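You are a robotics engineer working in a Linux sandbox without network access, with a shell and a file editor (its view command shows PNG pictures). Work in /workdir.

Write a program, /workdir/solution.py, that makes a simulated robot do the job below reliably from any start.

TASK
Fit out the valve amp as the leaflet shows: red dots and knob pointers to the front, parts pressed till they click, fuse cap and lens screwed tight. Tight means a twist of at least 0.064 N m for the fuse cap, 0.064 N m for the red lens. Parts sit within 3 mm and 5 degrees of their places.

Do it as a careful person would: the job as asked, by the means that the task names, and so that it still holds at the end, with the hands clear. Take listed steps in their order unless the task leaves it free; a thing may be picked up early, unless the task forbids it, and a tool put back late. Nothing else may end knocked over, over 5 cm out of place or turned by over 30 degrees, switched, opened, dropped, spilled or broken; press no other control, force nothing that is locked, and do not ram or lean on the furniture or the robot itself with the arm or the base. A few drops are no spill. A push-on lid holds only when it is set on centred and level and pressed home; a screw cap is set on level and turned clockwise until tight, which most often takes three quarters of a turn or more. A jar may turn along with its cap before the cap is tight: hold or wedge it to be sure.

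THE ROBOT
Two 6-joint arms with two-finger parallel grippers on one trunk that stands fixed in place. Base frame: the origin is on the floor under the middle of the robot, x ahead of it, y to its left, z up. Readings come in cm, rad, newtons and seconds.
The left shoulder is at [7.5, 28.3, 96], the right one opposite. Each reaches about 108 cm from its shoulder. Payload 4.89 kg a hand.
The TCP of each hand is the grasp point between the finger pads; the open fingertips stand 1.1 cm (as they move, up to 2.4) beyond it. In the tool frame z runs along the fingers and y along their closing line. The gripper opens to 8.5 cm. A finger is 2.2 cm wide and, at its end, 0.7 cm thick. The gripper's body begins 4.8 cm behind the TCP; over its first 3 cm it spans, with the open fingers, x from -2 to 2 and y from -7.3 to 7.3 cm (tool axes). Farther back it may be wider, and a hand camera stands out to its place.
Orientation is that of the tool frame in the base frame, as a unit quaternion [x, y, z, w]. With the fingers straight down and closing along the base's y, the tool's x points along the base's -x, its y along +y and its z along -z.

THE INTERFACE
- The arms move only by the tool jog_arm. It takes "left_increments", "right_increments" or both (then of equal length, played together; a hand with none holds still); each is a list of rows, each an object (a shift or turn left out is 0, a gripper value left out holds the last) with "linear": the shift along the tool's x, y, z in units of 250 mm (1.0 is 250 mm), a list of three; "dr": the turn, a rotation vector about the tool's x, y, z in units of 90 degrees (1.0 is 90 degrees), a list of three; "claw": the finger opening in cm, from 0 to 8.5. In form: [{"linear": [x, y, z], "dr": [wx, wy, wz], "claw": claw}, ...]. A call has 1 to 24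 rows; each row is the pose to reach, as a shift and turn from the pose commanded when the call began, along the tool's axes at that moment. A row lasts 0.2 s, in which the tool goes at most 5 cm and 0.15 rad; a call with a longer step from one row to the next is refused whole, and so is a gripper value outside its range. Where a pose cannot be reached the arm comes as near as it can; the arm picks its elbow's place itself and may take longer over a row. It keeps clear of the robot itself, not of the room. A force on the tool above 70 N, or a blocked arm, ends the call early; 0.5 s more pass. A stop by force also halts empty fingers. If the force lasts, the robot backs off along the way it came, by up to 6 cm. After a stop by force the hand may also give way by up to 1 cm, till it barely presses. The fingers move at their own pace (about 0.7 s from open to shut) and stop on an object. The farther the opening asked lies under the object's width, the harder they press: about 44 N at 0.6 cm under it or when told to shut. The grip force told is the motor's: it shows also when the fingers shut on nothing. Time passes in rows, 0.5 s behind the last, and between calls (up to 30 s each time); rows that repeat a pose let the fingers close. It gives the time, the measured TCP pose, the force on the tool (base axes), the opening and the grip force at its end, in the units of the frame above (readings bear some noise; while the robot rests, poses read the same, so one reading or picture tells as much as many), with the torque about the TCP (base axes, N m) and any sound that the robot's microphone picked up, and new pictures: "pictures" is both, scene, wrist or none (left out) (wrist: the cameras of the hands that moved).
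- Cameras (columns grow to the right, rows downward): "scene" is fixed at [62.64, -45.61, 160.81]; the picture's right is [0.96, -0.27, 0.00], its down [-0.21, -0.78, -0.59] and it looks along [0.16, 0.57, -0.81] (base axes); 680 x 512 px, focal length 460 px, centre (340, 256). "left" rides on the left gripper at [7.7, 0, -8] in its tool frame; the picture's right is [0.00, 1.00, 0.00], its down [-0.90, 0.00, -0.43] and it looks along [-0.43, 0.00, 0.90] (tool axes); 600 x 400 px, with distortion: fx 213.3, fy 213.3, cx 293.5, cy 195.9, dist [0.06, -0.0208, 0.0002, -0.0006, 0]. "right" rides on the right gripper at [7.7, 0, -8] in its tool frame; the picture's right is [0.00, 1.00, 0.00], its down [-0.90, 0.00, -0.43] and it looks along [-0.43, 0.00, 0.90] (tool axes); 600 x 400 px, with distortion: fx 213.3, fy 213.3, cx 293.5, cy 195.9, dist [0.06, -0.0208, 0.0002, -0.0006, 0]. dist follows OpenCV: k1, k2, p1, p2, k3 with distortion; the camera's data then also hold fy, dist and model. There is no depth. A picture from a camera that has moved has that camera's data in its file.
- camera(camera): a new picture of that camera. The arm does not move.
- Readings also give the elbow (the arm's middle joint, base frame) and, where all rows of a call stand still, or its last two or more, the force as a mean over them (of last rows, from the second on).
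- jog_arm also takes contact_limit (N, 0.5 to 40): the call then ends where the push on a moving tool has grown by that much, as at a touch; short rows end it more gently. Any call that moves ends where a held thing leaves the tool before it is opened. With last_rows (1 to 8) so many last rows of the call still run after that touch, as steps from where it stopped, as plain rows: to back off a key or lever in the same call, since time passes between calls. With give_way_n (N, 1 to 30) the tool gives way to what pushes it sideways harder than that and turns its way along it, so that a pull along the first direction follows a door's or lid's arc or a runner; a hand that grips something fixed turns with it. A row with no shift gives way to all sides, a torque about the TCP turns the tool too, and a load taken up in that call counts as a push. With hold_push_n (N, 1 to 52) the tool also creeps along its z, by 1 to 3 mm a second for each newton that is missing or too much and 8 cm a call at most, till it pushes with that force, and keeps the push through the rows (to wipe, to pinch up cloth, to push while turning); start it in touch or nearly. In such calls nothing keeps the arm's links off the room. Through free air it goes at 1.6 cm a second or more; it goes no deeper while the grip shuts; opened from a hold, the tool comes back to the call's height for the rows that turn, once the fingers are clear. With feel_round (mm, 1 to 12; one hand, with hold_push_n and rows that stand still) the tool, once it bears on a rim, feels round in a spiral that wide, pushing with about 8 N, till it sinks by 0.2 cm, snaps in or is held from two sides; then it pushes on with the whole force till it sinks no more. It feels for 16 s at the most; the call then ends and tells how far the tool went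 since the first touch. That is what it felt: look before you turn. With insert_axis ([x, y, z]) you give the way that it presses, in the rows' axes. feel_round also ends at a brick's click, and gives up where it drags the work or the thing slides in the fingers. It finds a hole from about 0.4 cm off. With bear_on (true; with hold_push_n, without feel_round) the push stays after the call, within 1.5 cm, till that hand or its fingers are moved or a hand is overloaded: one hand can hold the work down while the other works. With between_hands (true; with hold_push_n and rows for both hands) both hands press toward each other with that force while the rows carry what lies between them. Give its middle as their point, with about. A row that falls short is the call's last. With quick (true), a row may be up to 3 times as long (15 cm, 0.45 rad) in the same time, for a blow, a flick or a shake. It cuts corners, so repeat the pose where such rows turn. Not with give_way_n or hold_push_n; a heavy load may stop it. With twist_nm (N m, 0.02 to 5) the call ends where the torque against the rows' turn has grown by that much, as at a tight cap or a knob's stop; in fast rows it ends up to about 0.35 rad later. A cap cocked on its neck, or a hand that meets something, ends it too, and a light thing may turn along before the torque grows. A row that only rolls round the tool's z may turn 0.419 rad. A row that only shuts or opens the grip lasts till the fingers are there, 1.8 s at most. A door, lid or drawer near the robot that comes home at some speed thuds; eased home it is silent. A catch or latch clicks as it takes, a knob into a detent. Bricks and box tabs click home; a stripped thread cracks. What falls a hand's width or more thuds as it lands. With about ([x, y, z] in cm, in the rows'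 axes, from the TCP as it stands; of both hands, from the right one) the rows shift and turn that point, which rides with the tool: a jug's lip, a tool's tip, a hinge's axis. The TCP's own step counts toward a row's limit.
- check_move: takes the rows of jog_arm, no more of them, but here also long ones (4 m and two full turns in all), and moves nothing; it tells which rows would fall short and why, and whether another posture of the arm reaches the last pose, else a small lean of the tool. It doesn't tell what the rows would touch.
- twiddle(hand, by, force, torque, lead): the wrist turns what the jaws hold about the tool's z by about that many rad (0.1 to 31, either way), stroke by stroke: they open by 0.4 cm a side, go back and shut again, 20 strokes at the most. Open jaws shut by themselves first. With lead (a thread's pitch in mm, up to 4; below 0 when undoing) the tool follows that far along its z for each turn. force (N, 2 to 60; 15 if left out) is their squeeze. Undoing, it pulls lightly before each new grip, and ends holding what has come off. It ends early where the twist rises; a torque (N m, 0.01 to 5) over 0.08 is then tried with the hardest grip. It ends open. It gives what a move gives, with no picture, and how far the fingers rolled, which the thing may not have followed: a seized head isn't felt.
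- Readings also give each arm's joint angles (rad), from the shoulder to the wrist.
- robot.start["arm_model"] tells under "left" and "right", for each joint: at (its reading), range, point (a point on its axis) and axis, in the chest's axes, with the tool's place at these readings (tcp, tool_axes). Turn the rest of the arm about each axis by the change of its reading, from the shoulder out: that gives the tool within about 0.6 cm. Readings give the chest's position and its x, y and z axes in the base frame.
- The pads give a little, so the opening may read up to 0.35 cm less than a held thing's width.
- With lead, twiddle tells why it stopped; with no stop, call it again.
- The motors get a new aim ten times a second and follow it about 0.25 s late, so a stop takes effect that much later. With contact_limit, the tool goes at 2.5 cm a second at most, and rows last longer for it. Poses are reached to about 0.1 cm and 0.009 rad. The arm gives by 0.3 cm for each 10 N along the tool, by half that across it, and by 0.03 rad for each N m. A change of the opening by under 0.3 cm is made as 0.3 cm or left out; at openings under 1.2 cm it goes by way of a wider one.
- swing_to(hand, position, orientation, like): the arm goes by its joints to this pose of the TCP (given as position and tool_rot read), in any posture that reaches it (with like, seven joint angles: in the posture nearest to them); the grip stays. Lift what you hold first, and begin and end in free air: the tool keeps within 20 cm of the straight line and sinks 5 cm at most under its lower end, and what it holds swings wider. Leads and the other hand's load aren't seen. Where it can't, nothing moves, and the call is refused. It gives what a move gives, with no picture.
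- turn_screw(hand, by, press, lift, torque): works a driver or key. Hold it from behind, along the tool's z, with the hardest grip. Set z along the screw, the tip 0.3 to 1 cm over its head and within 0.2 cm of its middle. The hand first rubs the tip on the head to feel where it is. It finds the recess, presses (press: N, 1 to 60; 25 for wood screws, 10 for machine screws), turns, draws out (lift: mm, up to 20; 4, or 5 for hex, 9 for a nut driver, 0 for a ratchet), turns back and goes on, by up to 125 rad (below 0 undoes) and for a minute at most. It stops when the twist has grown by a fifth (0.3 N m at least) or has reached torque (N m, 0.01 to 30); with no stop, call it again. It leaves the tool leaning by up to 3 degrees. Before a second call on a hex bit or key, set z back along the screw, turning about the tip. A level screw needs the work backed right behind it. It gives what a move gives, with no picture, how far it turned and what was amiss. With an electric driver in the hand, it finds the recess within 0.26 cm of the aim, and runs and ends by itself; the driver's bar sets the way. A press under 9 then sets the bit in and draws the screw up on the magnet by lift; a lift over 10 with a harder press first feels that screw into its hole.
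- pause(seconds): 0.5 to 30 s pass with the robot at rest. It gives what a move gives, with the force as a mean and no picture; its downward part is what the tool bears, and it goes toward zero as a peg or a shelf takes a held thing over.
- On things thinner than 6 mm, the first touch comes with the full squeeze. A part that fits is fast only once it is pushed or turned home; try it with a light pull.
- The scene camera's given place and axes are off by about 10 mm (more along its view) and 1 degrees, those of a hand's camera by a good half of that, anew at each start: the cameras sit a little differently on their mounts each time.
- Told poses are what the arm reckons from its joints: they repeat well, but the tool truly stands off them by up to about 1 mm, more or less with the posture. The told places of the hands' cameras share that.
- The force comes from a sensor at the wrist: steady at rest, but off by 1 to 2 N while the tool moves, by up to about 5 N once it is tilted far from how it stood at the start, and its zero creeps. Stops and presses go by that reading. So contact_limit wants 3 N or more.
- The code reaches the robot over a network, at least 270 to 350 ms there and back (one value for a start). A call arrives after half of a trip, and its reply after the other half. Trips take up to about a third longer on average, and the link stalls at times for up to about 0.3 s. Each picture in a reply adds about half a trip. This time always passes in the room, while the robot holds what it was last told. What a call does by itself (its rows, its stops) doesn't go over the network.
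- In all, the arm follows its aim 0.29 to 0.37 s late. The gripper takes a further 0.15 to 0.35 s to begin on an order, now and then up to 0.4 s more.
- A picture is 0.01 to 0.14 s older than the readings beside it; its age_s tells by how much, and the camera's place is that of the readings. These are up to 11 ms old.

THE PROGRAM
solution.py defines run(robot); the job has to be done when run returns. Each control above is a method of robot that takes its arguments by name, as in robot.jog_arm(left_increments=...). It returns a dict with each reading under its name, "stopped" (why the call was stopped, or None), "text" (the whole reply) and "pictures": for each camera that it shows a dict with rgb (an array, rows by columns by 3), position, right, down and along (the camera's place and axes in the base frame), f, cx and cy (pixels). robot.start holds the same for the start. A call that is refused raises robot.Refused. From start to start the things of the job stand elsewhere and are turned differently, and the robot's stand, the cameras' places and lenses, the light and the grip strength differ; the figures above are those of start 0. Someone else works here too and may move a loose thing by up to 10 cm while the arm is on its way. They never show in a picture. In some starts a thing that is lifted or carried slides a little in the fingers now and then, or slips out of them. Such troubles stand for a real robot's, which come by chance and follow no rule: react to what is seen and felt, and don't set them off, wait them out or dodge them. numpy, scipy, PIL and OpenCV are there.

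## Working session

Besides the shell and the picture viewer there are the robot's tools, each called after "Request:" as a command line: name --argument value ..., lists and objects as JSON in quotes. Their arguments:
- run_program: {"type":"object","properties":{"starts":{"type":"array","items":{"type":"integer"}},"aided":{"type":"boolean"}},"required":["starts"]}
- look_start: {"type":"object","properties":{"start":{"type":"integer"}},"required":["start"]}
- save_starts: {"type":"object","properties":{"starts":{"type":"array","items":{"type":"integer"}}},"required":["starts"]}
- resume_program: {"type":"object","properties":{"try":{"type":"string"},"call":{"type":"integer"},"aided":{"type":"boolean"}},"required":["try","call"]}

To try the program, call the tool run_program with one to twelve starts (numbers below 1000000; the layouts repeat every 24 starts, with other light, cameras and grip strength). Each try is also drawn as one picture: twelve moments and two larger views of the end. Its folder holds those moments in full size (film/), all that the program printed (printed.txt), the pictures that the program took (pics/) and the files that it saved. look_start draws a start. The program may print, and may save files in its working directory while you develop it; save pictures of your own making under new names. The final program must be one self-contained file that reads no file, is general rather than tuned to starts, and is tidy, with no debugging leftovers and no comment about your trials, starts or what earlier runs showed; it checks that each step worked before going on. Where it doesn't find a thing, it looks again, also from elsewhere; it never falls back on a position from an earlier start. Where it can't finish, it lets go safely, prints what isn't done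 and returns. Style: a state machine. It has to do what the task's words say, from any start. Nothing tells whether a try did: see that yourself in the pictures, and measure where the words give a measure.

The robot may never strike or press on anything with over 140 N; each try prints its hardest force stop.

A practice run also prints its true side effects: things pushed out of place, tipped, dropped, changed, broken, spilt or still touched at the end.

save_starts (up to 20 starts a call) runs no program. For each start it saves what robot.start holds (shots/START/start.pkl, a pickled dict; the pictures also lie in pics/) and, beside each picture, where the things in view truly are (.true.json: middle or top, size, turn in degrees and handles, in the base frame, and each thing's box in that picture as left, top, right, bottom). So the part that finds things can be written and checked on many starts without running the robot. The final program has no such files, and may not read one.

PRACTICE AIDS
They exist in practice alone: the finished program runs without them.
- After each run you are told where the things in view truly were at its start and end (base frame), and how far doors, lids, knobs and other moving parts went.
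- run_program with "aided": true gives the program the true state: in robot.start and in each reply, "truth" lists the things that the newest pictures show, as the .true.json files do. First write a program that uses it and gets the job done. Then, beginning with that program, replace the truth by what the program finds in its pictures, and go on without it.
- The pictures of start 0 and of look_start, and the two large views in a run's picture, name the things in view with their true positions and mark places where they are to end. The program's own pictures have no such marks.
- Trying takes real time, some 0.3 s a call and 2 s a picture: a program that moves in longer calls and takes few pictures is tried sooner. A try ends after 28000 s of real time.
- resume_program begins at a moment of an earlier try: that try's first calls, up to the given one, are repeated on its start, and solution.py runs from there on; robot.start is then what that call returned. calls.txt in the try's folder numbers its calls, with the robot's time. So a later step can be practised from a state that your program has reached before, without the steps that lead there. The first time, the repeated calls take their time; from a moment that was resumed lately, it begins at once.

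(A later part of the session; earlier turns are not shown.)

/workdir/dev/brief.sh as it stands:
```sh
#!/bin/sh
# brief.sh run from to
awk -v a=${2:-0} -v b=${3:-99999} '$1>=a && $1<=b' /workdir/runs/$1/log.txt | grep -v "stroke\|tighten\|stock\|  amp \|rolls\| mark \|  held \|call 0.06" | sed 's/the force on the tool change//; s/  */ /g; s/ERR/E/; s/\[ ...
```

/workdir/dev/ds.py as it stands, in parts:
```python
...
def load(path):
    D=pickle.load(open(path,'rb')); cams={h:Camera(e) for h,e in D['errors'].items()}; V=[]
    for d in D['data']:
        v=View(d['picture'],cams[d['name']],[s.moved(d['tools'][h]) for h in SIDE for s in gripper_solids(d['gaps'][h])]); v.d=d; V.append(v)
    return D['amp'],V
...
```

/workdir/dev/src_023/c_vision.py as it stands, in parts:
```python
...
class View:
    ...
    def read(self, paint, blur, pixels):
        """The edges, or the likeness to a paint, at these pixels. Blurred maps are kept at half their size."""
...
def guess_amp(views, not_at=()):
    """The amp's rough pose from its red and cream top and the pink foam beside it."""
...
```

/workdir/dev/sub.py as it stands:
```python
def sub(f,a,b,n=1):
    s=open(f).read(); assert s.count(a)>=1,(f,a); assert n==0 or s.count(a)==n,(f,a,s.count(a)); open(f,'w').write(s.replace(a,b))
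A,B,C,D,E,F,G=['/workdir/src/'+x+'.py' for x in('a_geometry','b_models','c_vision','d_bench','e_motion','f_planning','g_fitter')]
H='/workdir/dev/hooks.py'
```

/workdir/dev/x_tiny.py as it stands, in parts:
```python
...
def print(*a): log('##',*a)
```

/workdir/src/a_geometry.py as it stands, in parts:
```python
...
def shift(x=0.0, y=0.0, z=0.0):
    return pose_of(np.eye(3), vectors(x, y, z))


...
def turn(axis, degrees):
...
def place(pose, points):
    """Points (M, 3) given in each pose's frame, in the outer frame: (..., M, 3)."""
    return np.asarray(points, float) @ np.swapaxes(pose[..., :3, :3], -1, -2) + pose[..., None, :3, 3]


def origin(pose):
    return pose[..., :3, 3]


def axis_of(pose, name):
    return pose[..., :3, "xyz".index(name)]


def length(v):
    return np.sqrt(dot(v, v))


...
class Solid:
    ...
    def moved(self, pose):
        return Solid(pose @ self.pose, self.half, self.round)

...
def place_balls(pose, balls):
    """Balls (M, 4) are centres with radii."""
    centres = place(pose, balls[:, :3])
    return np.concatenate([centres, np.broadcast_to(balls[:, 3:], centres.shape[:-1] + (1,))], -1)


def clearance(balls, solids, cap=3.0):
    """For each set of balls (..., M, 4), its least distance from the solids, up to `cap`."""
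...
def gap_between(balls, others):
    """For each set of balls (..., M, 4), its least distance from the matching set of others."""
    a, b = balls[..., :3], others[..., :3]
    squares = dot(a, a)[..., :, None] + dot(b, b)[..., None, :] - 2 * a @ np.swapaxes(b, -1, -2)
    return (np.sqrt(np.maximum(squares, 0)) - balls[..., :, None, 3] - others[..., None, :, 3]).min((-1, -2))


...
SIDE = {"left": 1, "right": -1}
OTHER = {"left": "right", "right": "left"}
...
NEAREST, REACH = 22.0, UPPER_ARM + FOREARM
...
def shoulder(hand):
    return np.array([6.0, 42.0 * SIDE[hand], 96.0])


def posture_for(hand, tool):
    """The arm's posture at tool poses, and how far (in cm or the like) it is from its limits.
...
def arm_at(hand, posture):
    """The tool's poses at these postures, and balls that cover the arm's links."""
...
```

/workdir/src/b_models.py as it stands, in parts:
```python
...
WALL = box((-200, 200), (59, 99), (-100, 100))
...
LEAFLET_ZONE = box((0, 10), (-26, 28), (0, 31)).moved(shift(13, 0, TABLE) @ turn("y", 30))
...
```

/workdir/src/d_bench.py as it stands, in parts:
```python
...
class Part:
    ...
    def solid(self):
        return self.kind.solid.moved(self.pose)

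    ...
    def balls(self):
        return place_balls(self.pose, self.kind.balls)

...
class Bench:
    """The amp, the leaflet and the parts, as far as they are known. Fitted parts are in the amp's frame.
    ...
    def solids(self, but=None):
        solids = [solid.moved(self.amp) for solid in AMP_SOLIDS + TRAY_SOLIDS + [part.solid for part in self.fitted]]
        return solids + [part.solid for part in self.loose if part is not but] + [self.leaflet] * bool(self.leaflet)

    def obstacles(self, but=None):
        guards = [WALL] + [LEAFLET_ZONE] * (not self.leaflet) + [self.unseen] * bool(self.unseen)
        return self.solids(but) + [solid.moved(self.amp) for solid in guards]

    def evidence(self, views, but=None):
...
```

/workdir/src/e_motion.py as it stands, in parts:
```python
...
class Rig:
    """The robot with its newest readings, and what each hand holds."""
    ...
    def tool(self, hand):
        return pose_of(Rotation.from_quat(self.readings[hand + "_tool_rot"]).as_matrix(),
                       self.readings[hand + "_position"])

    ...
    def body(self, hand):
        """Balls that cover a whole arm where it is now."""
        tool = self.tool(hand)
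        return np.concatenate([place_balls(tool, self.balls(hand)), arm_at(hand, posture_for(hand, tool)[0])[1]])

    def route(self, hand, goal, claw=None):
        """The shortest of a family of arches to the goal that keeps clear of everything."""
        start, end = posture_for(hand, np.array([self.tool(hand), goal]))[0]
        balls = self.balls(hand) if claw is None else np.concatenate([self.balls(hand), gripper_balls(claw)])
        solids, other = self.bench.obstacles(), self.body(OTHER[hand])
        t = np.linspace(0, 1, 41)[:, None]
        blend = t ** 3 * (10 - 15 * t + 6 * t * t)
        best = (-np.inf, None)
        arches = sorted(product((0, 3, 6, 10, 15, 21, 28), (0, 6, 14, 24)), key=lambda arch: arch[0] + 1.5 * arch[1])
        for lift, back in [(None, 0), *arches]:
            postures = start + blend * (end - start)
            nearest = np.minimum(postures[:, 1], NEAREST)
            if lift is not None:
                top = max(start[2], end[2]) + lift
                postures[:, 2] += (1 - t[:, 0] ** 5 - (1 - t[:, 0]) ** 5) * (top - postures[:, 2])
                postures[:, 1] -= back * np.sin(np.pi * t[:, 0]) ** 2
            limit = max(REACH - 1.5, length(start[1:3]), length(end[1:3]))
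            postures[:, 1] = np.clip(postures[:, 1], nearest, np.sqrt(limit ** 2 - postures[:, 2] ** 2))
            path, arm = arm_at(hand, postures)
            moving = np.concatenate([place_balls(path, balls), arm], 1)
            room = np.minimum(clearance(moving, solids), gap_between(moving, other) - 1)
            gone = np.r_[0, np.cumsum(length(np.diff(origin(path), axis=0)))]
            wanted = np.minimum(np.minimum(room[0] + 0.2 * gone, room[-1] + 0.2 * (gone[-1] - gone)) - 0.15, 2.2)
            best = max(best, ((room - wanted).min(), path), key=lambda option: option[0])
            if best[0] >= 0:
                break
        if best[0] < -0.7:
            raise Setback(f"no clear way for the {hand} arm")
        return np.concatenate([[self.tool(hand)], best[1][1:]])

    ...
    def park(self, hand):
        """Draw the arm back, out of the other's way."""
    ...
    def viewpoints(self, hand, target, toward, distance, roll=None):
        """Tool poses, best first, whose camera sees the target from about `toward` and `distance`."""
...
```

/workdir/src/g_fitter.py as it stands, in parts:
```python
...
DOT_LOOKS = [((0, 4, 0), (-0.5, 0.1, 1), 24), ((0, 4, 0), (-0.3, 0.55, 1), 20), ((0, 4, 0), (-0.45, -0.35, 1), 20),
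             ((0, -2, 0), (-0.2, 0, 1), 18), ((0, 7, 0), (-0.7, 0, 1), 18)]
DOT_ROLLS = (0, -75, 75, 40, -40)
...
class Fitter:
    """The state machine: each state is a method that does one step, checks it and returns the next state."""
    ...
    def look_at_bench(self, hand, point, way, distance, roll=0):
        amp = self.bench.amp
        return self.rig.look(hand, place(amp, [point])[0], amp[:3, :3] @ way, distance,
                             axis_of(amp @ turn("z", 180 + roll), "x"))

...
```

```bash
cd /workdir && cat src/c_vision.py
```

```text
# ---------------------------------------------------------------- pictures

@dataclass
class Camera:
    """A camera's error of place (a shift and a rotation vector in its axes) and how it sees the tray."""
    error: np.ndarray = field(default_factory=lambda: np.zeros(6))
    grey: np.ndarray = field(default_factory=lambda: np.full(3, 120.0))

    def corrected(self, told):
        return told @ shift(*self.error[:3]) @ spin(self.error[3:])


@lru_cache(None)
def pixel_rays(lens, width, height):
    """Unit rays, in the camera's axes, through every second pixel."""
    f, cx, cy, *distortion = lens
    pixels = np.stack(np.meshgrid(np.arange(0, width, 2.0), np.arange(0, height, 2.0)), -1)
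    return lens_rays(lens, pixels.reshape(-1, 2)).astype(np.float32)


def lens_rays(lens, pixels):
    f, cx, cy, *distortion = lens
    matrix = np.array([[f, 0, cx], [0, f, cy], [0, 0, 1]])
    flat = cv2.undistortPoints(np.reshape(pixels, (-1, 1, 2)), matrix, np.array(distortion))[:, 0]
    return unit(np.c_[flat, np.ones(len(flat))])


class View:
    """One picture with the place it was taken from; `screens` are the robot's solids in it."""

    def __init__(self, picture, camera, screens, tool=None):
        self.rgb, self.camera, self.screens, self.tool = picture["rgb"], camera, screens, tool
        self.told = aimed(picture["position"], picture["along"], picture["right"])
        self.lens = (picture["f"], picture["cx"], picture["cy"], *picture.get("dist", np.zeros(5)))
        self.size, self.maps = np.array(self.rgb.shape[1::-1]), {}
        self.relocate()

    def relocate(self):
        self.pose = self.camera.corrected(self.told)
        self.eye = origin(self.pose)

    def project(self, points):
        """Pixels of points; those behind the camera or far out of the picture get -99."""
        f, cx, cy, k1, k2, p1, p2, _ = (float(value) for value in self.lens)
        local = (points - self.eye.astype(points.dtype)) @ self.pose[:3, :3].astype(points.dtype)
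        depth = np.maximum(local[..., 2], 1e-3)
        x, y = local[..., 0] / depth, local[..., 1] / depth
        r2 = x * x + y * y
        scale = 1 + k1 * r2 + k2 * r2 * r2 + 2 * p1 * y + 2 * p2 * x
        pixels = np.stack([cx + f * (x * scale + p2 * r2), cy + f * (y * scale + p1 * r2)], -1)
        pixels[r2 > 3] = -99
        return pixels

    def on_level(self, pixels, height):
        rays = lens_rays(self.lens, pixels) @ self.pose[:3, :3].T
        return self.eye + rays * ((height - self.eye[2]) / np.minimum(rays[:, 2:], -1e-3))

    def depth_of(self, solids):
        """The distance to the nearest of these solids and the robot's, for every second pixel."""
        rays = pixel_rays(self.lens, *self.size) @ self.pose[:3, :3].T.astype(np.float32)
        depth = np.full(len(rays), 999, np.float32)
        for solid in [*solids, *self.screens]:
            way = origin(solid.pose) - self.eye
            cone = np.sqrt(max(dot(way, way) - dot(solid.half, solid.half), 0))
            hit = np.flatnonzero(rays @ way.astype(np.float32) > (cone or -np.inf))
            depth[hit] = np.minimum(depth[hit], solid.depth(self.eye, rays[hit]))
        return depth.reshape(-1, (self.size[0] + 1) // 2)

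    @cached_property
    def dots(self):
        """Pixels of small, bright red spots on a light ground."""
        red, green, blue = cv2.split(cv2.GaussianBlur(self.rgb.astype(np.float32), (0, 0), 0.6))
        ground = cv2.morphologyEx(green, cv2.MORPH_CLOSE, cv2.getStructuringElement(cv2.MORPH_ELLIPSE, (17, 17)))
        redness = np.clip((red - green) / (ground + 10) - 0.1, 0, None)
        light = (green > 0.75 * ground) & (red < 1.25 * green) & (ground > 70)
        spots = (redness > 0.08) & (green < 0.85 * ground) & (red > 0.65 * ground)
        count, labels, stats, _ = cv2.connectedComponentsWithStats(spots.astype(np.uint8))
        found = []
        for i in range(1, count):
            x, y, width, height, area = stats[i]
            if area < 3 or max(width, height) > 18 or min(x, y, *(self.size - [x + width, y + height])) < 4:
                continue
            window = np.s_[y - 3:y + height + 3, x - 3:x + width + 3]
            away = cv2.distanceTransform((labels[window] != i).astype(np.uint8), cv2.DIST_L2, 3)
            if light[window][(away > 1.5) & (away < 3)].mean() > 0.6:
                moments = cv2.moments(redness[window] * (away < 1.5))
                found.append((x - 3 + moments["m10"] / moments["m00"], y - 3 + moments["m01"] / moments["m00"]))
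        return np.reshape(found, (-1, 2))

    @cached_property
    def edges(self):
        """Edge strength from 0 to 1, as a vector at twice the angle of the gradient."""
        image = np.log(cv2.GaussianBlur(self.rgb.astype(np.float32), (0, 0), 0.8) + 20)
        grey = image.mean(2, keepdims=True)
        image = grey + 1.5 * (image - grey)
        x, y = cv2.Sobel(image, -1, 1, 0, scale=1 / 8), cv2.Sobel(image, -1, 0, 1, scale=1 / 8)
        doubled = np.dstack([(x * x - y * y).mean(2), 2 * (x * y).mean(2)])
        strength = np.sqrt(length(doubled)) + 1e-6
        peak = cv2.GaussianBlur(cv2.dilate(strength, np.ones((3, 3))), (0, 0), 0.7)
        noise = 0.008 + 1.5 * np.median(strength)
        return doubled * ((strength / peak) ** 2 / (strength ** 2 + noise ** 2))[..., None]

    @cached_property
    def busy(self):
        """How strong the strongest edge near every second pixel is."""
        return cv2.dilate(cv2.GaussianBlur(length(self.edges), (0, 0), 1), np.ones((25, 25)))[::2, ::2] * 1.5

    @cached_property
    def tones(self):
        """Lightness, redness and yellowness, as logarithms relative to the tray's grey."""
        red, green, blue = cv2.split(np.log((cv2.GaussianBlur(self.rgb.astype(np.float32), (0, 0), 0.8) + 6)
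                                            / (self.camera.grey + 6)))
        return np.dstack([(red + green + blue) / 3, red - green, green - blue]).astype(np.float32)

    @cached_property
    def texture(self):
        """Fine detail, with its contrast evened out."""
        tones = self.tones * np.float32([1, 1.5, 1.5])
        detail = cv2.GaussianBlur(tones, (0, 0), 0.5) - cv2.GaussianBlur(tones, (0, 0), 2)
        contrast = np.sqrt(cv2.GaussianBlur(dot(detail, detail), (0, 0), 2) + 0.05 ** 2)
        return np.dstack([detail / contrast[..., None], 2 * self.edges])

    @cached_property
    def commonness(self):
        """The density of each pixel's tone among those of the picture."""
        steps = np.float32([0.15, 0.03, 0.03])
        cells = tuple(np.clip(self.tones / steps + 32, 0, 63).astype(int).transpose(2, 0, 1))
        counted = np.ravel_multi_index(cells, (64,) * 3)[::2, ::2][self.depth_of([]) > 100]
        counts = np.bincount(counted, minlength=64 ** 3).reshape((64,) * 3)
        return gaussian_filter(counts / counts.sum() / steps.prod(), 0.8)[cells].astype(np.float32)

    def likeness(self, paint):
        """How much more each pixel looks like the paint than like the picture at large, from -1 to 1."""
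        offs = [((self.tones - np.float32(mean)) / np.float32(spread), np.prod(spread)) for mean, spread in PAINTS[paint]]
        density = np.mean([np.exp(-dot(off, off) / 2) / np.float32(15.75 * room) for off, room in offs], 0)
        return np.tanh(0.4 * np.log((density + 0.05) / (self.commonness + 0.5)))

    def read(self, paint, blur, pixels):
        """The edges, or the likeness to a paint, at these pixels. Blurred maps are kept at half their size."""
        if (paint, 0) not in self.maps:
            self.maps[paint, 0] = self.edges if paint == "edge" else self.likeness(paint).astype(np.float32)
        if (paint, blur) not in self.maps:
            gain = np.float32(np.hypot(1, blur / 1.1) if paint == "edge" else 1)
            self.maps[paint, blur] = gain * cv2.GaussianBlur(self.maps[paint, 0], (0, 0), blur)[::2, ::2]
        return sample(self.maps[paint, blur], pixels / 2 if blur else pixels)


def sample(image, pixels, mode=cv2.INTER_LINEAR):
    """The image's values at pixels (..., 2); 0 outside."""
    flat = pixels.reshape(-1, 2).astype(np.float32)
    padded = np.pad(flat, ((0, -len(flat) % 1024 or 1024), (0, 0))).reshape(-1, 1024, 2)
    values = cv2.remap(image, padded, None, mode)
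    return values.reshape((-1,) + image.shape[2:])[:len(flat)].reshape(pixels.shape[:-1] + image.shape[2:])


# ---------------------------------------------------------------- finding the amp

def guess_amp(views, not_at=()):
    """The amp's rough pose from its red and cream top and the pink foam beside it."""
    points = vectors(*np.meshgrid(np.arange(-13.0, 14), np.arange(-24.0, 41), indexing="ij"), 0)
    template = np.full(points.shape, (125, 120, 115), np.float32)
    for solid, colour in ((PLATE, (205, 195, 160)), (FRONT_STRIP, (115, 35, 40)), (TRANSFORMER, (45, 45, 45)),
                          (BIG_FOAM, (190, 105, 120)), (SMALL_FOAM, (170, 105, 115))):
        template[solid.distance(points + origin(solid.pose) * UP) <= 0] = colour
    floor = vectors(*np.meshgrid(np.arange(-60.0, 201), np.arange(-130.0, 131), indexing="ij"), PLATE_HEIGHT)

    def traits(rgb):
        red, green, blue = cv2.split(np.log(cv2.GaussianBlur(rgb, (0, 0), 0.8) + 15))
        return np.dstack([0.7 * green, 2 * (red - green), 2 * (blue - green)])

    maps = []
    for view in views:
        pixels = view.project(floor)
        seen = sample(view.depth_of([]), pixels / 2, cv2.INTER_NEAREST) > 100
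        flat = traits(sample(cv2.GaussianBlur(view.rgb, (0, 0), 1).astype(np.float32), pixels))
        flat[~seen] = flat[seen].mean(0)
        maps.append(flat + RANDOM.normal(0, 0.05, flat.shape).astype(np.float32))
    guesses = []
    for yaw in range(-90, 91, 3):
        rotation = cv2.getRotationMatrix2D((130, 130), -yaw, 1)
        scores = [cv2.matchTemplate(cv2.warpAffine(m, rotation, (261, 261), borderMode=cv2.BORDER_REPLICATE),
                                    traits(template), cv2.TM_CCOEFF_NORMED) for m in maps]
        total = (np.clip(scores, 0, 1) ** 4).sum(0)
        row, column = np.unravel_index(total.argmax(), total.shape)
        amp = shift(70, 0, PLATE_HEIGHT) @ turn("z", yaw) @ shift(row - 117, column - 106)
        if all(length(origin(amp) - origin(wrong)) > 6 for wrong in not_at):
            guesses.append((total.max(), amp))
    return max(guesses, key=lambda guess: guess[0], default=(0, None))[1]


def match_dots(view, amp, solids, reach):
    """The plate's dots that the view shows, and their pixels, if the amp is within `reach` of `amp`."""
    dots = place(amp, RED_DOTS)
    rims = dots[:, None] + 0.3 * vectors([1, -1, 0, 0], [0, 0, 1, -1], 0)
    depth = sample(view.depth_of(solids), view.project(rims) / 2, cv2.INTER_NEAREST)
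    dots = np.flatnonzero((depth > length(rims - view.eye) - 0.6).all(1) | (reach > 2))
    best = (0, RED_DOTS[:0], view.dots[:0])
    if len(view.dots) and len(dots):
        seen = place(inverse(amp), view.on_level(view.dots, amp[2, 3]))
        for yaw, scale in product(np.linspace(-2.5, 2.5, 11) * reach, 1 + np.linspace(-0.04, 0.04, 7) * reach):
            model = scale * place(turn("z", yaw), RED_DOTS[dots])
            offsets = seen[None] - model[:, None]
            for offset in offsets[length(offsets) < reach]:
                misses = length(offsets - offset)
                hit = misses.min(1) < 0.45
                merit = hit.sum() - 0.1 * length(offset) - misses.min(1)[hit].mean()
                if merit > best[0]:
                    best = merit, RED_DOTS[dots][hit], view.dots[misses.argmin(1)[hit]]
    return best[1:]


def adjust(amp, sightings, cameras=()):
    """Fit the amp's pose, and these cameras' errors, to (view, dots, pixels) sightings."""
    height, give = (PLATE_HEIGHT, (0.03, 5)) if cameras else (amp[2, 3], (0.005, 0.4))

    def apply(values):
        for i, camera in enumerate(cameras):
            camera.error = values[4 + 6 * i:10 + 6 * i]
        return amp @ shift(*values[:3]) @ turn("z", values[3])

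    def misfit(values):
        moved = apply(values)
        for view, _, _ in sightings:
            view.relocate()
        pixels = [(view.project(place(moved, dots)) - seen).ravel() / 0.3 for view, dots, seen in sightings]
        priors = [values[:2] / 3, [(moved[2, 3] - height) / give[0], values[3] / give[1]]]
        priors += [camera.error / ([0.4, 0.4, 1.0] + [0.012] * 3) for camera in cameras]
        return np.concatenate(pixels + priors)

    values = np.concatenate([np.zeros(4)] + [camera.error for camera in cameras])
    for loss in ("linear", "soft_l1", "cauchy"):
        values = least_squares(misfit, values, loss=loss, f_scale=2, x_scale="jac").x
    misfit(values)
    return apply(values)


def tray_grey(views, amp, solids):
    """The tray's colour in these views of one camera."""
    floor = place(amp, vectors(*grid(np.arange(-11, 12), np.arange(-32, 39)), TRAY + 0.05))
    colours = np.concatenate([sample(view.rgb, view.project(floor))[Evidence(view, solids).shows(floor)]
                              for view in views])
    return np.median(colours, 0) if len(colours) > 50 else Camera().grey


# ---------------------------------------------------------------- fitting shapes to pictures

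class Evidence:
    """A view's edges and colours, for judging where a part may be among the known solids."""

    def __init__(self, view, solids):
        self.view, self.depth = view, view.depth_of(solids)

    def shows(self, points, pixels=None):
        pixels = self.view.project(points) if pixels is None else pixels
        return sample(self.depth, pixels / 2, cv2.INTER_NEAREST) > length(points - self.view.eye) - 0.3

    def weigh(self, kind, poses, blur, stride):
        """For each pose: the edge evidence and its weight, the colour evidence and its weight."""
        view = self.view
        points, stretch, facing, paints = kind.samples(poses, view.eye, stride)
        pixels = view.project(points)
        seen = facing & self.shows(points, pixels)
        sums = np.zeros((4, len(poses)), np.float32)
        for paint in set(paints):
            these = paints == paint
            found = view.read("edge" if paint in EDGES else paint, blur, pixels[:, these])
            if paint in EDGES:
                x, y = np.moveaxis(view.project(points[:, these] + 0.1 * stretch[:, these]) - pixels[:, these], -1, 0)
                square = x * x + y * y + 1e-9
                found = np.clip((found[..., 0] * (y * y - x * x) - found[..., 1] * 2 * x * y) / square, -0.5, 1)
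                weight, row = np.minimum(10 * np.sqrt(square), 30) * seen[:, these], 0
            else:
                way = view.eye.astype(np.float32) - points[:, these]
                area = np.maximum(dot(way, stretch[:, these]), 0) * view.lens[0] / dot(way, way)
                weight, row = area * seen[:, these], 2
            if paint == "no edge":
                sums[0] -= 1.5 * (np.maximum(found - 0.1, 0) * weight).sum(1)
            else:
                sums[row:row + 2] += (found * weight).sum(1), weight.sum(1)
        return sums


def judge(kind, poses, evidence, blur=0, stride=1):
    """How well the pictures bear out each pose, from about 0 for nothing there to 1."""
    sums = np.zeros((4, len(poses)))
    middles = place(poses, [kind.height / 2 * UP])[:, 0]
    for one in evidence:
        pixels = one.view.project(middles)
        margin = one.view.lens[0] * kind.height / 2 / length(middles - one.view.eye)[:, None]
        inside = np.flatnonzero(((pixels > -margin) & (pixels < one.view.size + margin) & (pixels != -99)).all(1))
        for first in range(0, len(inside), 1500):
            these = inside[first:first + 1500]
            sums[:, these] += stride * one.weigh(kind, poses[these], blur, stride)
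    outline, face = 2 * kind.height + 4 * kind.radius, kind.height * kind.radius
    return kind.gain * (0.7 * sums[0] / (sums[1] + 4 * outline) + 0.3 * sums[2] / (sums[3] + 4 * face))


def climb(merit, starts, spread, rounds=5, tries=40):
    """Improve each row of `starts` by a shrinking random search; gives the rows and their merits."""
    best = centre = np.array(starts, float)
    rows = np.arange(len(best))
    for _ in range(rounds):
        trials = centre[:, None] + RANDOM.normal(size=(len(best), tries, best.shape[1])) * spread
        trials[:, 0], trials[:, 1] = best, centre
        merits = merit(trials.reshape(-1, best.shape[1])).reshape(-1, tries)
        order = np.argsort(-merits)
        best, centre = trials[rows, order[:, 0]], trials[rows[:, None], order[:, :max(tries // 8, 2)]].mean(1)
        spread = 0.62 * np.asarray(spread)
    return best, merits.max(1)


def find_mark(kind, pose, evidence):
    """The angle from the pose's x axis to the part's dot or pointer, and how clearly that shows."""
    degrees = np.arange(-180, 180)
    total, weights = np.zeros(len(degrees)), np.full(len(degrees), 0.15 * len(kind.mark))
    for (radius, height), one in product(kind.mark, evidence):
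        view, ring = one.view, place(pose, radius * outward(degrees) + height * UP)
        normals = axis_of(pose, "z") if height == kind.height else outward(degrees) @ pose[:3, :3].T
        red, green, _ = (sample(view.rgb.astype(np.float32), view.project(ring)) / view.camera.grey).T
        signal = -0.5 * np.log(green + 0.05) if kind is KNOB else red - 1.6 * green
        signal = gaussian_filter(signal, np.degrees(0.05 / radius), mode="wrap")
        beside = int(np.degrees((0.25 if kind is KNOB else 0.55) / radius))
        way = view.eye - ring
        weight = np.clip(dot(unit(way), normals) - 0.15, 0, 0.5) * 2 * one.shows(ring) * 15 / length(way)
        total += weight * (signal - np.maximum(np.roll(signal, beside), np.roll(signal, -beside)))
        weights += weight
    profile = total / weights
    peak = np.clip(profile - 0.4 * profile.max(), 0, None) * (np.abs(wrap(degrees - degrees[profile.argmax()])) < 30)
    return heading(peak @ outward(degrees)), profile.max()


def surface_points(view, solid, reach):
    """What the view shows of the solid, and of the robot within `reach` of it: pixels and their points."""
    depth = cv2.erode(view.depth_of([solid]), np.ones((3, 3)))
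    pixels = np.argwhere(cv2.resize(depth, None, fx=2, fy=2, interpolation=cv2.INTER_NEAREST) < 40)[:, ::-1].astype(float)
    points = view.eye + lens_rays(view.lens, pixels) @ view.pose[:3, :3].T * sample(depth, pixels / 2, cv2.INTER_NEAREST)[:, None]
    near = solid.distance(points) < reach
    return pixels[near], points[near]


def centre_line(view, part):
    """The shift from the tool's middle to where the picture has the line between the held part's two sides."""
    pixels, points = surface_points(view, part.solid, 1.5)
    side = axis_of(view.tool, "y")
    across = dot(points - origin(view.tool), side)
    upright = np.maximum(view.edges[..., 0], 0)
    from_mark = place(inverse(part.pose), points)[:, 2] - part.kind.mark[2][1]
    strength = sample(upright, pixels) * (np.abs(across) > 0.65 * part.kind.radius) * np.exp(-(from_mark / 1.5) ** 2)
    offsets = np.arange(-0.2, 0.2, 0.01)
    mirrored = points + 2 * (offsets[:, None] - across)[..., None] * side
    profile = sample(upright, view.project(mirrored)) @ strength
    peak = np.clip(profile - (0.7 * profile.max() + 0.3 * profile.min()), 0, None) ** 2
    return side * (peak @ offsets) / peak.sum()


def find_slip(kind, held, before, now):
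    """The pose in the tool's frame of a part that was gripped at `held`, from the hand's views then and now.

    It is looked for lower down and farther out of the fingers; None means that it has stayed in place."""
    pixels, points = surface_points(before, kind.solid.moved(before.tool @ held), 0.2)
    own = np.flatnonzero(np.min([solid.distance(points) for solid in before.screens], 0) > 0.15)[::2]
    pattern, points = sample(before.texture, pixels[own]), place(inverse(before.tool), points[own])
    evidence = Evidence(now, [])

    def slips(rows):
        return shift(*rows[:, :3].T) @ shift(z=1.2) @ turn("y", rows[:, 3]) @ shift(z=-1.2)

    def merit(rows):
        moved = place(now.tool @ slips(rows), points)
        found = sample(now.texture, now.project(moved)) * evidence.shows(moved)[..., None]
        alike = (pattern * found).sum((1, 2)) / np.sqrt((pattern ** 2).sum() * (found ** 2).sum((1, 2)) + 1e-6)
        doubt = np.log1p((rows[:, 3] / 4) ** 2 + (rows[:, 1] / 0.1) ** 2)
        return 0.8 * alike + judge(kind, now.tool @ slips(rows) @ held, [evidence]) - 0.02 * doubt

    ways = [0] + [np.arctan2(-view.tool[2, 0], -view.tool[2, 2]) for view in (before, now)]
    far, way, tilt = grid(np.arange(0.4, 2.5, 0.1), np.linspace(min(ways), max(ways), 9), range(-12, 13, 6))
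    rows = np.unique(vectors(far * np.sin(way), 0, far * np.cos(way), tilt).round(1), axis=0)
    rows = np.r_[np.zeros((1, 4)), rows[np.argsort(-in_batches(merit, rows, 60))[:5]]]
    rows, merits = climb(lambda rows: in_batches(merit, rows, 60), rows, [0.05, 0.03, 0.06, 1], 4)
    best = rows[merits.argmax()] * [1, 0, 1, 1]
    poses = slips(np.array([0 * best, best])) @ held
    bias = max(np.diff(judge(kind, before.tool @ poses, [Evidence(before, [])]))[0], 0)
    if length(best[:3]) > 0.3 and merits.max() > merits[0] + 0.07 + bias:
        return poses[1]


def bore_shows(kind, pose, evidence):
    """Above 0 if the pictures show the bore where this pose has it, below 0 if they show none there."""
    height, radius = kind.bore
    rings = place(pose, np.concatenate([r * outward(np.arange(0, 360, 45)) for r in (radius / 2, (radius + kind.radius) / 2)])
                  + height * UP)
    total, weights = 0.0, 0.1
    for one in evidence:
        way = one.view.eye - rings.mean(0)
        weight = max(dot(unit(way), axis_of(pose, "z")) * (1 if height else -1) - 0.3, 0) * 20 / length(way)
        weight *= one.shows(rings).all()
        inner, outer = np.median(sample(one.view.tones, one.view.project(rings))[:, 0].reshape(2, -1), 1)
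        total, weights = total + weight * (outer - inner - 0.2), weights + weight
    return total / weights
```

```bash
cd /workdir && python - <<'EOF'
exec(open('dev/sub.py').read())
sub(D,'''    def obstacles(self, but=None):
        guards = [WALL] + [LEAFLET_ZONE] * (not self.leaflet) + [self.unseen] * bool(self.unseen)
        return self.solids(but) + [solid.moved(self.amp) for solid in guards]
''','''    def guards(self):
        """Room that the arms keep out of because of what may be in it."""
        guards = [WALL] + [LEAFLET_ZONE] * (not self.leaflet) + [self.unseen] * bool(self.unseen)
        return [solid.moved(self.amp) for solid in guards]

    def obstacles(self, but=None):
        return self.solids(but) + self.guards()
''')
sub(E,'''        solids, other = self.bench.obstacles(), self.body(OTHER[hand])
        t = np.linspace(0, 1, 41)[:, None]''','''        groups, other = [self.bench.solids(), *[[guard] for guard in self.bench.guards()]], self.body(OTHER[hand])
        t = np.linspace(0, 1, 41)[:, None]''')
sub(E,'''        for lift, back in [(None, 0), *arches]:''','''        for lift, back in arches if self.bench.unseen else [(None, 0), *arches]:''')
sub(E,'''            room = np.minimum(clearance(moving, solids), gap_between(moving, other) - 1)
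            gone = np.r_[0, np.cumsum(length(np.diff(origin(path), axis=0)))]
            wanted = np.minimum(np.minimum(room[0] + 0.2 * gone, room[-1] + 0.2 * (gone[-1] - gone)) - 0.15, 2.2)
            best = max(best, ((room - wanted).min(), path), key=lambda option: option[0])
''','''            room = np.array([gap_between(moving, other) - 1, *[clearance(moving, solids) for solids in groups]])
            gone = np.r_[0, np.cumsum(length(np.diff(origin(path), axis=0)))]
            wanted = np.minimum(room[:, :1] + 0.2 * gone, room[:, -1:] + 0.2 * (gone[-1] - gone)) - 0.15
            best = max(best, ((room - np.minimum(wanted, 2.2)).min(), path), key=lambda option: option[0])
''')
EOF
cat > dev/starts.py <<'EOF'
exec(open('dev/ds.py').read())
import json,os
from multiprocessing import Pool
class FakeRig(Rig):
    def __init__(s,b,tools):
        class R: start={}
        Rig.__init__(s,R,b)
        for h in SIDE: s.setp(h,tools[h]); s.readings[h+'_finger_gap']=8.5
    def setp(s,h,T): s.readings[h+'_tool_rot']=Rotation.from_matrix(T[:3,:3]).as_quat(); s.readings[h+'_position']=origin(T)
    def fly(s,h,g,c=None): s.route(h,g,c); s.setp(h,g)
    def still_view(s,h): return True
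def info(n):
    S=pickle.load(open(f'shots/{n}/start.pkl','rb'))
    class R: start=S
    f=Fitter(R); amp=guess_amp(f.start_views)
    return n,amp,{h:f.rig.tool(h) for h in SIDE}
if not os.path.exists('dev/starts.pkl'):
    with Pool(2) as p: pickle.dump(p.map(info,sorted(map(int,os.listdir('shots')))),open('dev/starts.pkl','wb'))
ST=pickle.load(open('dev/starts.pkl','rb'))
def job(x):
    n,amp,tools=x
    f=Fitter.__new__(Fitter); b=f.bench=Bench(); b.amp=amp; rig=f.rig=FakeRig(b,tools); out=''
    ins=''.join('%s%.0f '%(h[0],clearance(rig.body(h),b.obstacles())) for h in SIDE if clearance(rig.body(h),b.obstacles())<2)
    try:
        if 'park' in sys.argv:
            for h in SIDE:
                with suppress(Setback): rig.park(h)
        for hand in sorted(SIDE, key=lambda hand: length(origin(b.amp) - shoulder(hand))):
            k=0; out+=' '+hand[0]
            for (point, way, distance), roll in zip(DOT_LOOKS, DOT_ROLLS):
                if k<3:
                    ok=bool(f.look_at_bench(hand, point, np.multiply(way, [1, SIDE[hand], 1]), distance, roll * SIDE[hand])); k+=ok; out+='+' if ok else '-'
    except Setback as e: out+=' !'+str(e)
    return n,out,ins,origin(amp).round(),[origin(t).round() for t in tools.values()]
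if __name__=='__main__':
    X=ST
    if 'mix' in sys.argv:
        r=np.random.default_rng(int(sys.argv[-1])); X=[('%d/%d/%d'%(ST[i][0],ST[j][0],ST[k][0]),ST[i][1],{'left':shift(*r.normal(0,2,3))@ST[j][2]['left'],'right':shift(*r.normal(0,2,3))@ST[k][2]['right']}) for i,j,k in r.integers(len(ST),size=(120,3))]
    with Pool(2) as p:
        for r in p.imap(job,X):
            if '-' in r[1] or '!' in r[1] or r[2]: print(*r,flush=True)
EOF
export OMP_NUM_THREADS=1; time python dev/starts.py
```

```text
31  l----- r+++ l-3  [76.  3. 80.] [array([ 26.,  55., 110.]), array([ 65., -28., 107.])]
40  r+++ l+++ l-2  [ 53. -53.  80.] [array([ 56.,  -2., 103.]), array([ 20., -95., 103.])]
real	1m7.767s
user	2m7.805s
sys	0m2.539s
```

```bash
cd /workdir; cat > /tmp/t.py <<'EOF'
import sys; sys.argv=['x']; __name__='m'
exec(open('dev/starts.py').read())
np.set_printoptions(precision=1,suppress=True,linewidth=220)
n,amp,tools=[s for s in ST if s[0]==31][0]
f=Fitter.__new__(Fitter); b=f.bench=Bench(); b.amp=amp; rig=f.rig=FakeRig(b,tools)
print(posture_for('left',tools['left']))
rig.park('right')
(point, way, distance)=DOT_LOOKS[0]
T=list(islice(rig.viewpoints('left',place(amp,[point])[0],amp[:3,:3]@way,distance,axis_of(amp@turn('z',180),'x')),4))
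print(len(T))
goal=T[0]; hand='left'
start, end = posture_for(hand, np.array([rig.tool(hand), goal]))[0]; print(start,end)
t = np.linspace(0, 1, 21)[:, None]; blend = t ** 3 * (10 - 15 * t + 6 * t * t)
postures = start + blend * (end - start)
path, arm = arm_at(hand, postures)
moving = np.concatenate([place_balls(path, rig.balls(hand)), arm], 1)
for g in b.guards(): print(clearance(moving,[g]))
print(np.r_[0, np.cumsum(length(np.diff(origin(path), axis=0)))])
print(arm[0])
EOF
python /tmp/t.py
```

```text
(array([ 1.2,  9.4, 38.7, -0. ,  1.6, -1.2]), np.float64(-12.618952556685691))
4
[ 1.2  9.4 38.7 -0.   1.6 -1.2] [-0.3 62.4 21.2 -0.   1.5  0.3]
[-2.8 -2.8 -2.9 -3.2 -3.7 -4.2 -4.4 -4.3 -5.1 -4.7 -2.9  0.3  3.   3.   3.   3.   3.   3.   3.   3.   3. ]
[3. 3. 3. 3. 3. 3. 3. 3. 3. 3. 3. 3. 3. 3. 3. 3. 3. 3. 3. 3. 3.]
[3. 3. 3. 3. 3. 3. 3. 3. 3. 3. 3. 3. 3. 3. 3. 3. 3. 3. 3. 3. 3.]
[ 0.   0.1  0.4  1.3  2.9  5.2  8.5 12.7 17.9 24.  30.9 38.4 46.2 53.9 61.  67.1 72.  75.4 77.4 78.3 78.4]
[[ -5.   15.1 127.    5.5]
 [ -2.6  21.  128.3   5.5]
 [ -0.2  27.  129.6   5.5]
 [  2.3  32.9 130.8   5.5]
 [  4.7  38.8 132.1   5.5]
 [  7.1  44.8 133.4   5.5]
 [  9.6  50.7 134.7   5.5]
 [ 14.4  26.  108.4   7. ]
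 [ 12.2  20.6 114.6   7. ]
 [ 10.   15.3 120.8   7. ]
 [  7.7   9.9 127.    7. ]
 [ 15.8  48.1 134.7   4.5]
 [ 22.   45.6 134.7   5.8]
 [ 25.8  54.9 134.7   5.8]]
```

View /workdir/shots/31/pics/000_scene.png

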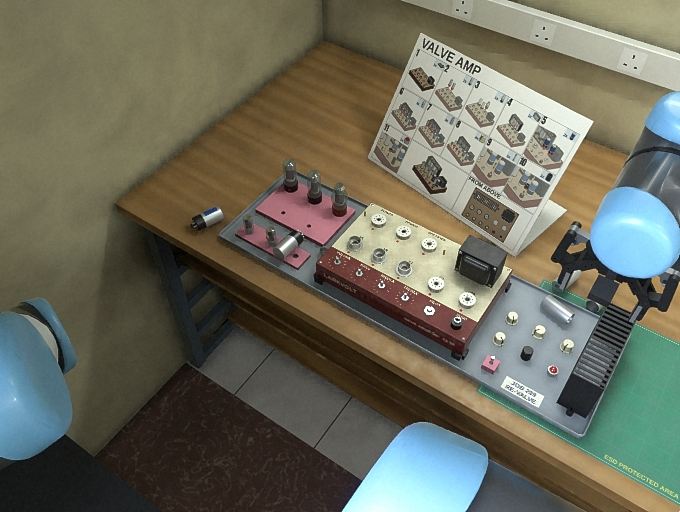

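```bash
cd /workdir && python - <<'EOF'
exec(open('dev/sub.py').read())
sub(E,'''            nearest = np.minimum(postures[:, 1], NEAREST)
''','')
sub(E,'''            limit = max(REACH - 1.5, length(start[1:3]), length(end[1:3]))
''','')
sub(E,'''        best = (-np.inf, None)
''','''        nearest, limit = min(NEAREST, start[1]), max(REACH - 1.5, length(start[1:3]), length(end[1:3]))
        best = (-np.inf, None)
''')
EOF
export OMP_NUM_THREADS=1; python dev/starts.py; echo; time python dev/starts.py mix 1
```

```text
31  l+++ r+++ l-3  [76.  3. 80.] [array([ 26.,  55., 110.]), array([ 65., -28., 107.])]
40  r+++ l+++ l-2  [ 53. -53.  80.] [array([ 56.,  -2., 103.]), array([ 20., -95., 103.])]

16/1/48  r+++ l+++ l-19  [ 56. -51.  80.] [array([ 60.,  42., 109.]), array([ 59., -17., 107.])]
16/22/53  r+++ l+++ l-16  [ 56. -51.  80.] [array([ 63.,  34., 109.]), array([ 57., -11., 111.])]
3/9/34  l+++ r+++ l0  [76.  1. 80.] [array([62., 42., 98.]), array([ 52., -17., 108.])]
16/46/26  r+++ l+++ l-25  [ 56. -51.  80.] [array([ 65.,  46., 104.]), array([ 66., -15., 105.])]
40/54/51  r !no clear way for the left arm l-25  [ 53. -53.  80.] [array([ 67.,  43., 113.]), array([ 67., -29., 107.])]
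16/35/26  r+++ l+++ l-13  [ 56. -51.  80.] [array([ 52.,  41., 109.]), array([ 62., -14., 104.])]
40/49/24  r !no clear way for the left arm l-24  [ 53. -53.  80.] [array([ 64.,  34., 100.]), array([ 57., -16., 111.])]
40/5/51  r+++ l+++ l-24  [ 53. -53.  80.] [array([ 54.,  40., 104.]), array([ 62., -29., 106.])]
16/58/48  r+++ l+++ l-19  [ 56. -51.  80.] [array([ 60.,  42., 111.]), array([ 57., -14., 105.])]
40/54/51  r !no clear way for the left arm l-24  [ 53. -53.  80.] [array([ 70.,  39., 108.]), array([ 65., -25., 110.])]
64/12/1  r+++ l+++ l-0  [ 55. -50.  80.] [array([ 46.,  23., 108.]), array([ 65., -11., 101.])]
12/31/38  l+++ r+++ l2  [75.  8. 80.] [array([ 29.,  57., 112.]), array([ 53.,  -7., 111.])]
real	0m19.130s
user	0m32.606s
sys	0m3.856s
```

```bash
cd /workdir && cat > /tmp/t.py <<'EOF'
import sys; sys.argv=['x']; __name__='m'
exec(open('dev/starts.py').read())
r=np.random.default_rng(3); S={s[0]:s for s in ST}
print([(s[0],[origin(t).round().astype(int).tolist() for t in s[2].values()]) for s in ST if min(posture_for(h,s[2][h])[1] for h in SIDE)<3])
for k in range(90):
    n=[31,40,64,16,7,55,79][k%7]; _,amp,T=S[n]; T={h:shift(*r.normal(0,[6,6,3]))@T[h] for h in SIDE}
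    x=job((n,amp,T))
    if '-' in x[1] or '!' in x[1]: print(*x)
EOF
export OMP_NUM_THREADS=1; python /tmp/t.py
```

```text
[(31, [[26, 55, 110], [65, -28, 107]])]
```

```bash
cd /workdir && W=150 dev/brief.sh 028_start35 100 330; grep -n "stock" runs/028_start35/log.txt | head -4 | cut -c1-200; echo; W=150 dev/brief.sh 028_start33 100 500; cat dev/drops.py
```

```text
 126 exam r 2 lens [-3.4 -30.6 0. 0. 0.1 0. ] m0.43 
 147 exam l 3 capacitor [-3. 42.3 107. 1. -0.3 -11.4] m0.40 E[-0.03 -0.03 0.11] tilt92
 162 exam l 3 capacitor [1.3 48.3 214.6 1. 0. 0.5] m0.40 E[-0.05 -0. 0.04] tilt90
 173 exam l 2 power valve [7. 28.5 180. 3. 0. 0. ] m0.33 E[0.01 -0.03 0.03] tilt0 yaw29.9
 173 plan 1.2 left tilt0 lean0 tip5.2 w 2.9 -> None
 192 DROP power valve [5.78 11.52 7.92] tilt0
 196 ## carry: dropped
 198 ## the power valve has slid in the fingers
 204 ## the power valve has slid in the fingers
 210 call 4.5 F [0. -0.5 0.7] M0.010 gap 2.49 over1.72 
 218 hemmed -1@1.86 0@1.93 0@1.90 -0@1.68 False
 225 call 8 4 F [-0.9 0.1 2.8] M0.020 gap 2.12 over1.03 the held thing left the tool h: [0.13, -0.22, 0.28]
 227 call 4.5 F [-0.3 0.2 2.3] M0.010 gap 2.12 over1.04 
 227 ## enter: the power valve catches on something
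 229 ## the power valve is no longer where it was
 251 exam l 2 power valve [6.9 35. 180. 3. 0. 0. ] m0.35 E[0.01 -0.03 0.03] tilt0 yaw-25.1
 251 plan 1.7 left tilt0 lean0 tip4.9 w 2.9 -> None
 278 call 4.5 F [0.1 -0.3 1.4] M0.030 gap 2.87 over0.11 
 290 press 6@0.10 14@0.10 19@0.09 24@-0.02 0@-0.01 click
 294 ## power valve fitted
 305 exam l 2 knob [-2.7 -20. 0. 0. -0. 0. ] m0.50 E[-0.01 -0.02 -0.01] tilt0 yaw129.9
 305 plan 3.3 left tilt0 lean0 tip0.5 w 2.0 -> None
5: 162   stock cag52 rec39 pow40 pow38 cap40 cap40 kno50 kno46 kno45 kno44 fus57 len43 shi52 shi49 shi40 sma45 sma45 sma42 fus30
20: 242   stock cag52 rec39 pow40 cap40 cap40 kno50 kno46 kno45 kno44 fus57 len43 shi52 shi49 shi40 sma45 sma45 sma42 fus30 pow31
43: 427   stock cag52 rec39 cap40 cap40 kno50 kno46 kno44 fus57 len43 shi52 shi49 shi40 sma45 sma45 sma42 pow31 fus33
54: 550   stock cag52 rec39 cap40 cap40 kno50 kno46 kno44 len43 shi52 shi49 shi40 sma45 sma45 sma42 pow31 fus40

 126 exam r 2 cage [-0. -36. -0.2 0. -0. 0. ] m0.46 
 136 exam r 2 lens [-3.4 -30.6 0. 0. 0.1 0. ] m0.43 
 154 exam l 3 capacitor [-14.4 27.5 267.2 1. 0.1 -0.4] m0.38 E[-0.01 0.02 0.02] tilt90
 172 exam l 3 capacitor [-5.6 43.2 337.7 1. 0. -1.2] m0.37 E[-0.04 0.07 -0.05] tilt90
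 182 exam l 2 rectifier [7. 22. 180. 3. 0.1 0. ] m0.32 E[-0.05 -0.02 0.01] tilt0 yaw-15.0
 182 plan 1.3 left tilt0 lean0 tip5.2 w 3.56 -> None
 201 DROP rectifier [5.75 -0.04 6.66] tilt0
 204 ## carry: dropped
 206 ## the rectifier is no longer where it was
 380 exam l 0 rectifier [22.1 19.5 88.4 1. -0.1 -1.7] m0.19 E[20.26 22.24 -6.12] tilt83
 396 exam l 0 rectifier [10.2 -9.3 271.4 1. 0.1 -0.8] m0.22 E[9.08 -7.35 -4.3 ] tilt88
 480 exam l 0 rectifier [10.3 11.3 273.5 1. -0.1 0.7] m0.23 E[9.15 13.23 -5.23] tilt88
 495 exam l 0 rectifier [10.3 1.6 273.7 1. -0.1 0.3] m0.18 E[9.17 3.61 -5.33] tilt88
# re-run the first search after each drop
exec(open('dev/ds.py').read())
from multiprocessing import Pool
def job(d):
    D,V=loadrun(d); out=[]; v0=[v for v in V if v.d['state']=='inspect'][0]; b0=benchof(D,v0); b0.keep_backdrop([v for v in V if v.d['time']<v0.d['time'] and v.d['state'] in('survey','find_amp')])
    for m in re.finditer(r'(\d+) DROP ([a-z ]+) \[(.*?)\]',open(f'runs/{d}/log.txt').read()):
        t=int(m[1]); k=KN[m[2]]; W=[v for v in V if v.d['time']>t and v.d['state']=='look_around' and v.d['time']<t+40][:4]
        if not W: continue
        b=benchof(D,W[0]); b.backdrop=b0.backdrop; near=place(b.amp,[np.array(m[3].split(),float)])[0]
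        known=[p.middle for p in b.loose if p.kind is k]+[place(b.amp,[p.middle])[0] for p in b.fitted if p.kind is k]
        T=[x for x in truths(W) if KINDS.get(x['name']) is k and all(length(c-x['centre'])>1 for c in known)]
        P=[p for p in b.search(k,W,near) if not any(map(p.overlaps,b.loose))][:3]
        out.append(' '.join(map(str,[d[-2:],t,k.name,(place(inverse(b.amp),[T[0]['centre']])[0].round(1),T[0]['tilt']) if T else None,*['| %.2f %s %.0f %.0f%s'%(p.merit,'ULIH'[int(p.stance)],*p.spot[:2],' OK%.1f'%length(p.middle-T[0]['centre']) if T and length(p.middle-T[0]['centre'])<1.5 else '') for p in P]])).replace('array',''))
    return '\n'.join(out)
with Pool(2) as p:
    for r in p.imap(job,[f.split('/')[1] for a in sys.argv[1:] for f in sorted(glob.glob(f'runs/{a}*/shots.pkl')) if 'DROP' in open(f.replace('shots.pkl','log.txt')).read()]): print(r,flush=True)
```

```bash
cd /workdir && awk '$1>=229 && $1<=296' runs/028_start35/log.txt | cut -c1-150; grep " amp " runs/028_start35/log.txt; ls runs/028_start35; export OMP_NUM_THREADS=1; python dev/drops.py 028
```

```text
 229 ## the power valve is no longer where it was
 242   stock cag52 rec39 pow40 cap40 cap40 kno50 kno46 kno45 kno44 fus57 len43 shi52 shi49 shi40 sma45 sma45 sma42 fus30 pow31
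 251   exam l 2 power valve [  6.9  35.  180.    3.    0.    0. ] m0.35 ERR[ 0.01 -0.03  0.03] tilt0 yaw-25.1
 251   mark 2 ERR[ 0.01 -0.03  0.03] tilt0 yaw-0.8
 251   plan 1.7 left tilt0 lean0 tip4.9 w 2.9 -> None
 271   held mark [-0.21  0.35] ERR[-0.02  0.04 -0.01] tilt0 yaw-1.3
 278    call 4.5 F [ 0.1 -0.3  1.4] M0.030 gap 2.87 over0.11  the force on the tool change
 280   held mark [0.34 0.34] ERR[-0.01  0.03  0.  ] tilt0 yaw-1.0
 290    press 6@0.10 14@0.10 19@0.09 24@-0.02 0@-0.01 click
 294 ## power valve fitted
  87   amp [76.51 18.45 79.69] -0.09 ['left', 'right'] True
 962   amp [76.51 18.45 79.69] -0.09 ['left', 'right'] True
1137   amp [76.51 18.45 79.69] -0.09 ['left', 'right'] True
1252   amp [76.51 18.45 79.69] -0.09 ['left', 'right'] True
1918   amp [76.51 18.45 79.69] -0.09 ['left', 'right'] True
2070   amp [76.51 18.45 79.69] -0.09 ['left', 'right'] True
2254   amp [76.51 18.45 79.69] -0.09 ['left', 'right'] True
2431   amp [76.51 18.45 79.69] -0.09 ['left', 'right'] True
3129   amp [76.51 18.45 79.69] -0.09 ['left', 'right'] True
3270   amp [76.51 18.45 79.69] -0.09 ['left', 'right'] True
calls.txt
film
film.png
log.txt
pics
printed.txt
shots.pkl
solution.py
26 186 power valve (([ 5.8, 11.7,  4.6]), 0) | 0.28 H 6 12 OK0.2
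26 658 fuse (([ -9.2, -27.2,  -5. ]), 90) | 0.23 U 2 -21 | 0.21 I 2 -20 | 0.19 L -9 -28 OK1.2
26 2066 fuse cap (([ -6.3, -23.8,  -4.4]), 90) | 0.53 L -6 -24 OK0.1 | 0.53 L -6 -24 OK0.1 | 0.51 L -6 -24 OK0.1
26 2501 lens (([  7.1, -16.8,  -4.4]), 90) | 0.25 L 7 -17 OK0.2 | 0.22 L 10 -11 | 0.19 L 10 -13
29 220 small valve (([-3.9, 15.7,  2.7]), 0) | 0.33 U -4 16 OK0.2
29 672 fuse (([-1.3, 34.3, -3.7]), 90) | 0.24 L 10 31 | 0.22 L 12 36 | 0.22 L 12 36
29 862 fuse cap (([ -2.4, -19.6,  -4.3]), 90) | 0.48 L -2 -20 OK0.0 | 0.48 L -2 -20 OK0.1 | 0.47 L -2 -20 OK0.1
29 1231 lens None | 0.41 U -3 -19
31 151 small valve (([ 2. , 25.2, -3. ]), 91) | 0.29 L 3 25 OK0.7 | 0.25 L 2 25 OK0.5
31 627 fuse (([ 0.7, 20.4, -3.7]), 90) | 0.37 L -5 19 | 0.34 L -5 19 | 0.31 L -5 19
31 2271 fuse cap (([ -2.4, -21.9,  -4.1]), 0) | 0.44 U -2 -22 OK0.1 | 0.37 I -2 -22 OK0.1 | 0.21 L -2 -22 OK0.3
31 2558 lens None | 0.19 L 4 -13
32 200 small valve (([-3.8, 24.5, -4.2]), 90) | 0.27 L -4 25 OK0.4 | 0.24 L -4 26 OK1.2 | 0.24 L -4 26 OK1.5
32 563 fuse (([-13.7, -19.9,  -4.6]), 59) | 0.30 L -14 -20 OK0.2 | 0.30 L -14 -20 OK0.3 | 0.29 L -14 -20 OK0.3
32 786 fuse cap None | 0.52 L -4 -21 | 0.52 L -4 -21 | 0.51 L -4 -21
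32 1176 lens None
33 201 rectifier (([ 1.8, -2.8,  2.1]), 83)
33 666 fuse (([ -3.5, -19.9,  -4.8]), 90) | 0.27 L -4 -20 OK0.1 | 0.27 L -4 -20 OK0.1 | 0.27 L -4 -20 OK0.1
33 2098 fuse cap (([ -7.9, -26.8,  -4. ]), 0) | 0.40 U -8 -27 OK0.1 | 0.34 I -8 -27 OK0.1 | 0.20 L -8 -27 OK0.4
35 192 power valve (([ 7. , 28.6, -0.5]), 0)
35 378 fuse (([ -8.4, -27.3,  -4.9]), 90) | 0.29 L -8 -27 OK0.2 | 0.29 L -8 -27 OK0.2 | 0.28 L -8 -27 OK0.2
35 526 fuse cap None | 0.40 U -9 -25 | 0.35 I -9 -25 | 0.19 L -9 -25
35 864 lens None
38 194 power valve (([11.3, 19.7, -2.9]), 90)
38 401 fuse (([ -9.5, -24.1,  -4.9]), 90) | 0.35 L -10 -24 OK0.2 | 0.35 L -10 -24 OK0.2 | 0.35 L -10 -24 OK0.2
38 1624 fuse cap None | 0.46 L -10 -24 | 0.45 L -10 -24 | 0.45 L -10 -24
38 2016 lens None | 0.43 U 10 -30 | 0.31 L 10 -30 | 0.30 L 10 -30
64 187 rectifier (([17.4,  5.3, -4.1]), 88) | 0.19 L 17 5 OK0.1
64 626 fuse cap (([-1.1, 20.5, -3.2]), 89) | 0.36 L -1 20 OK0.1 | 0.35 L -1 20 OK0.1 | 0.35 L -1 20 OK0.1
```

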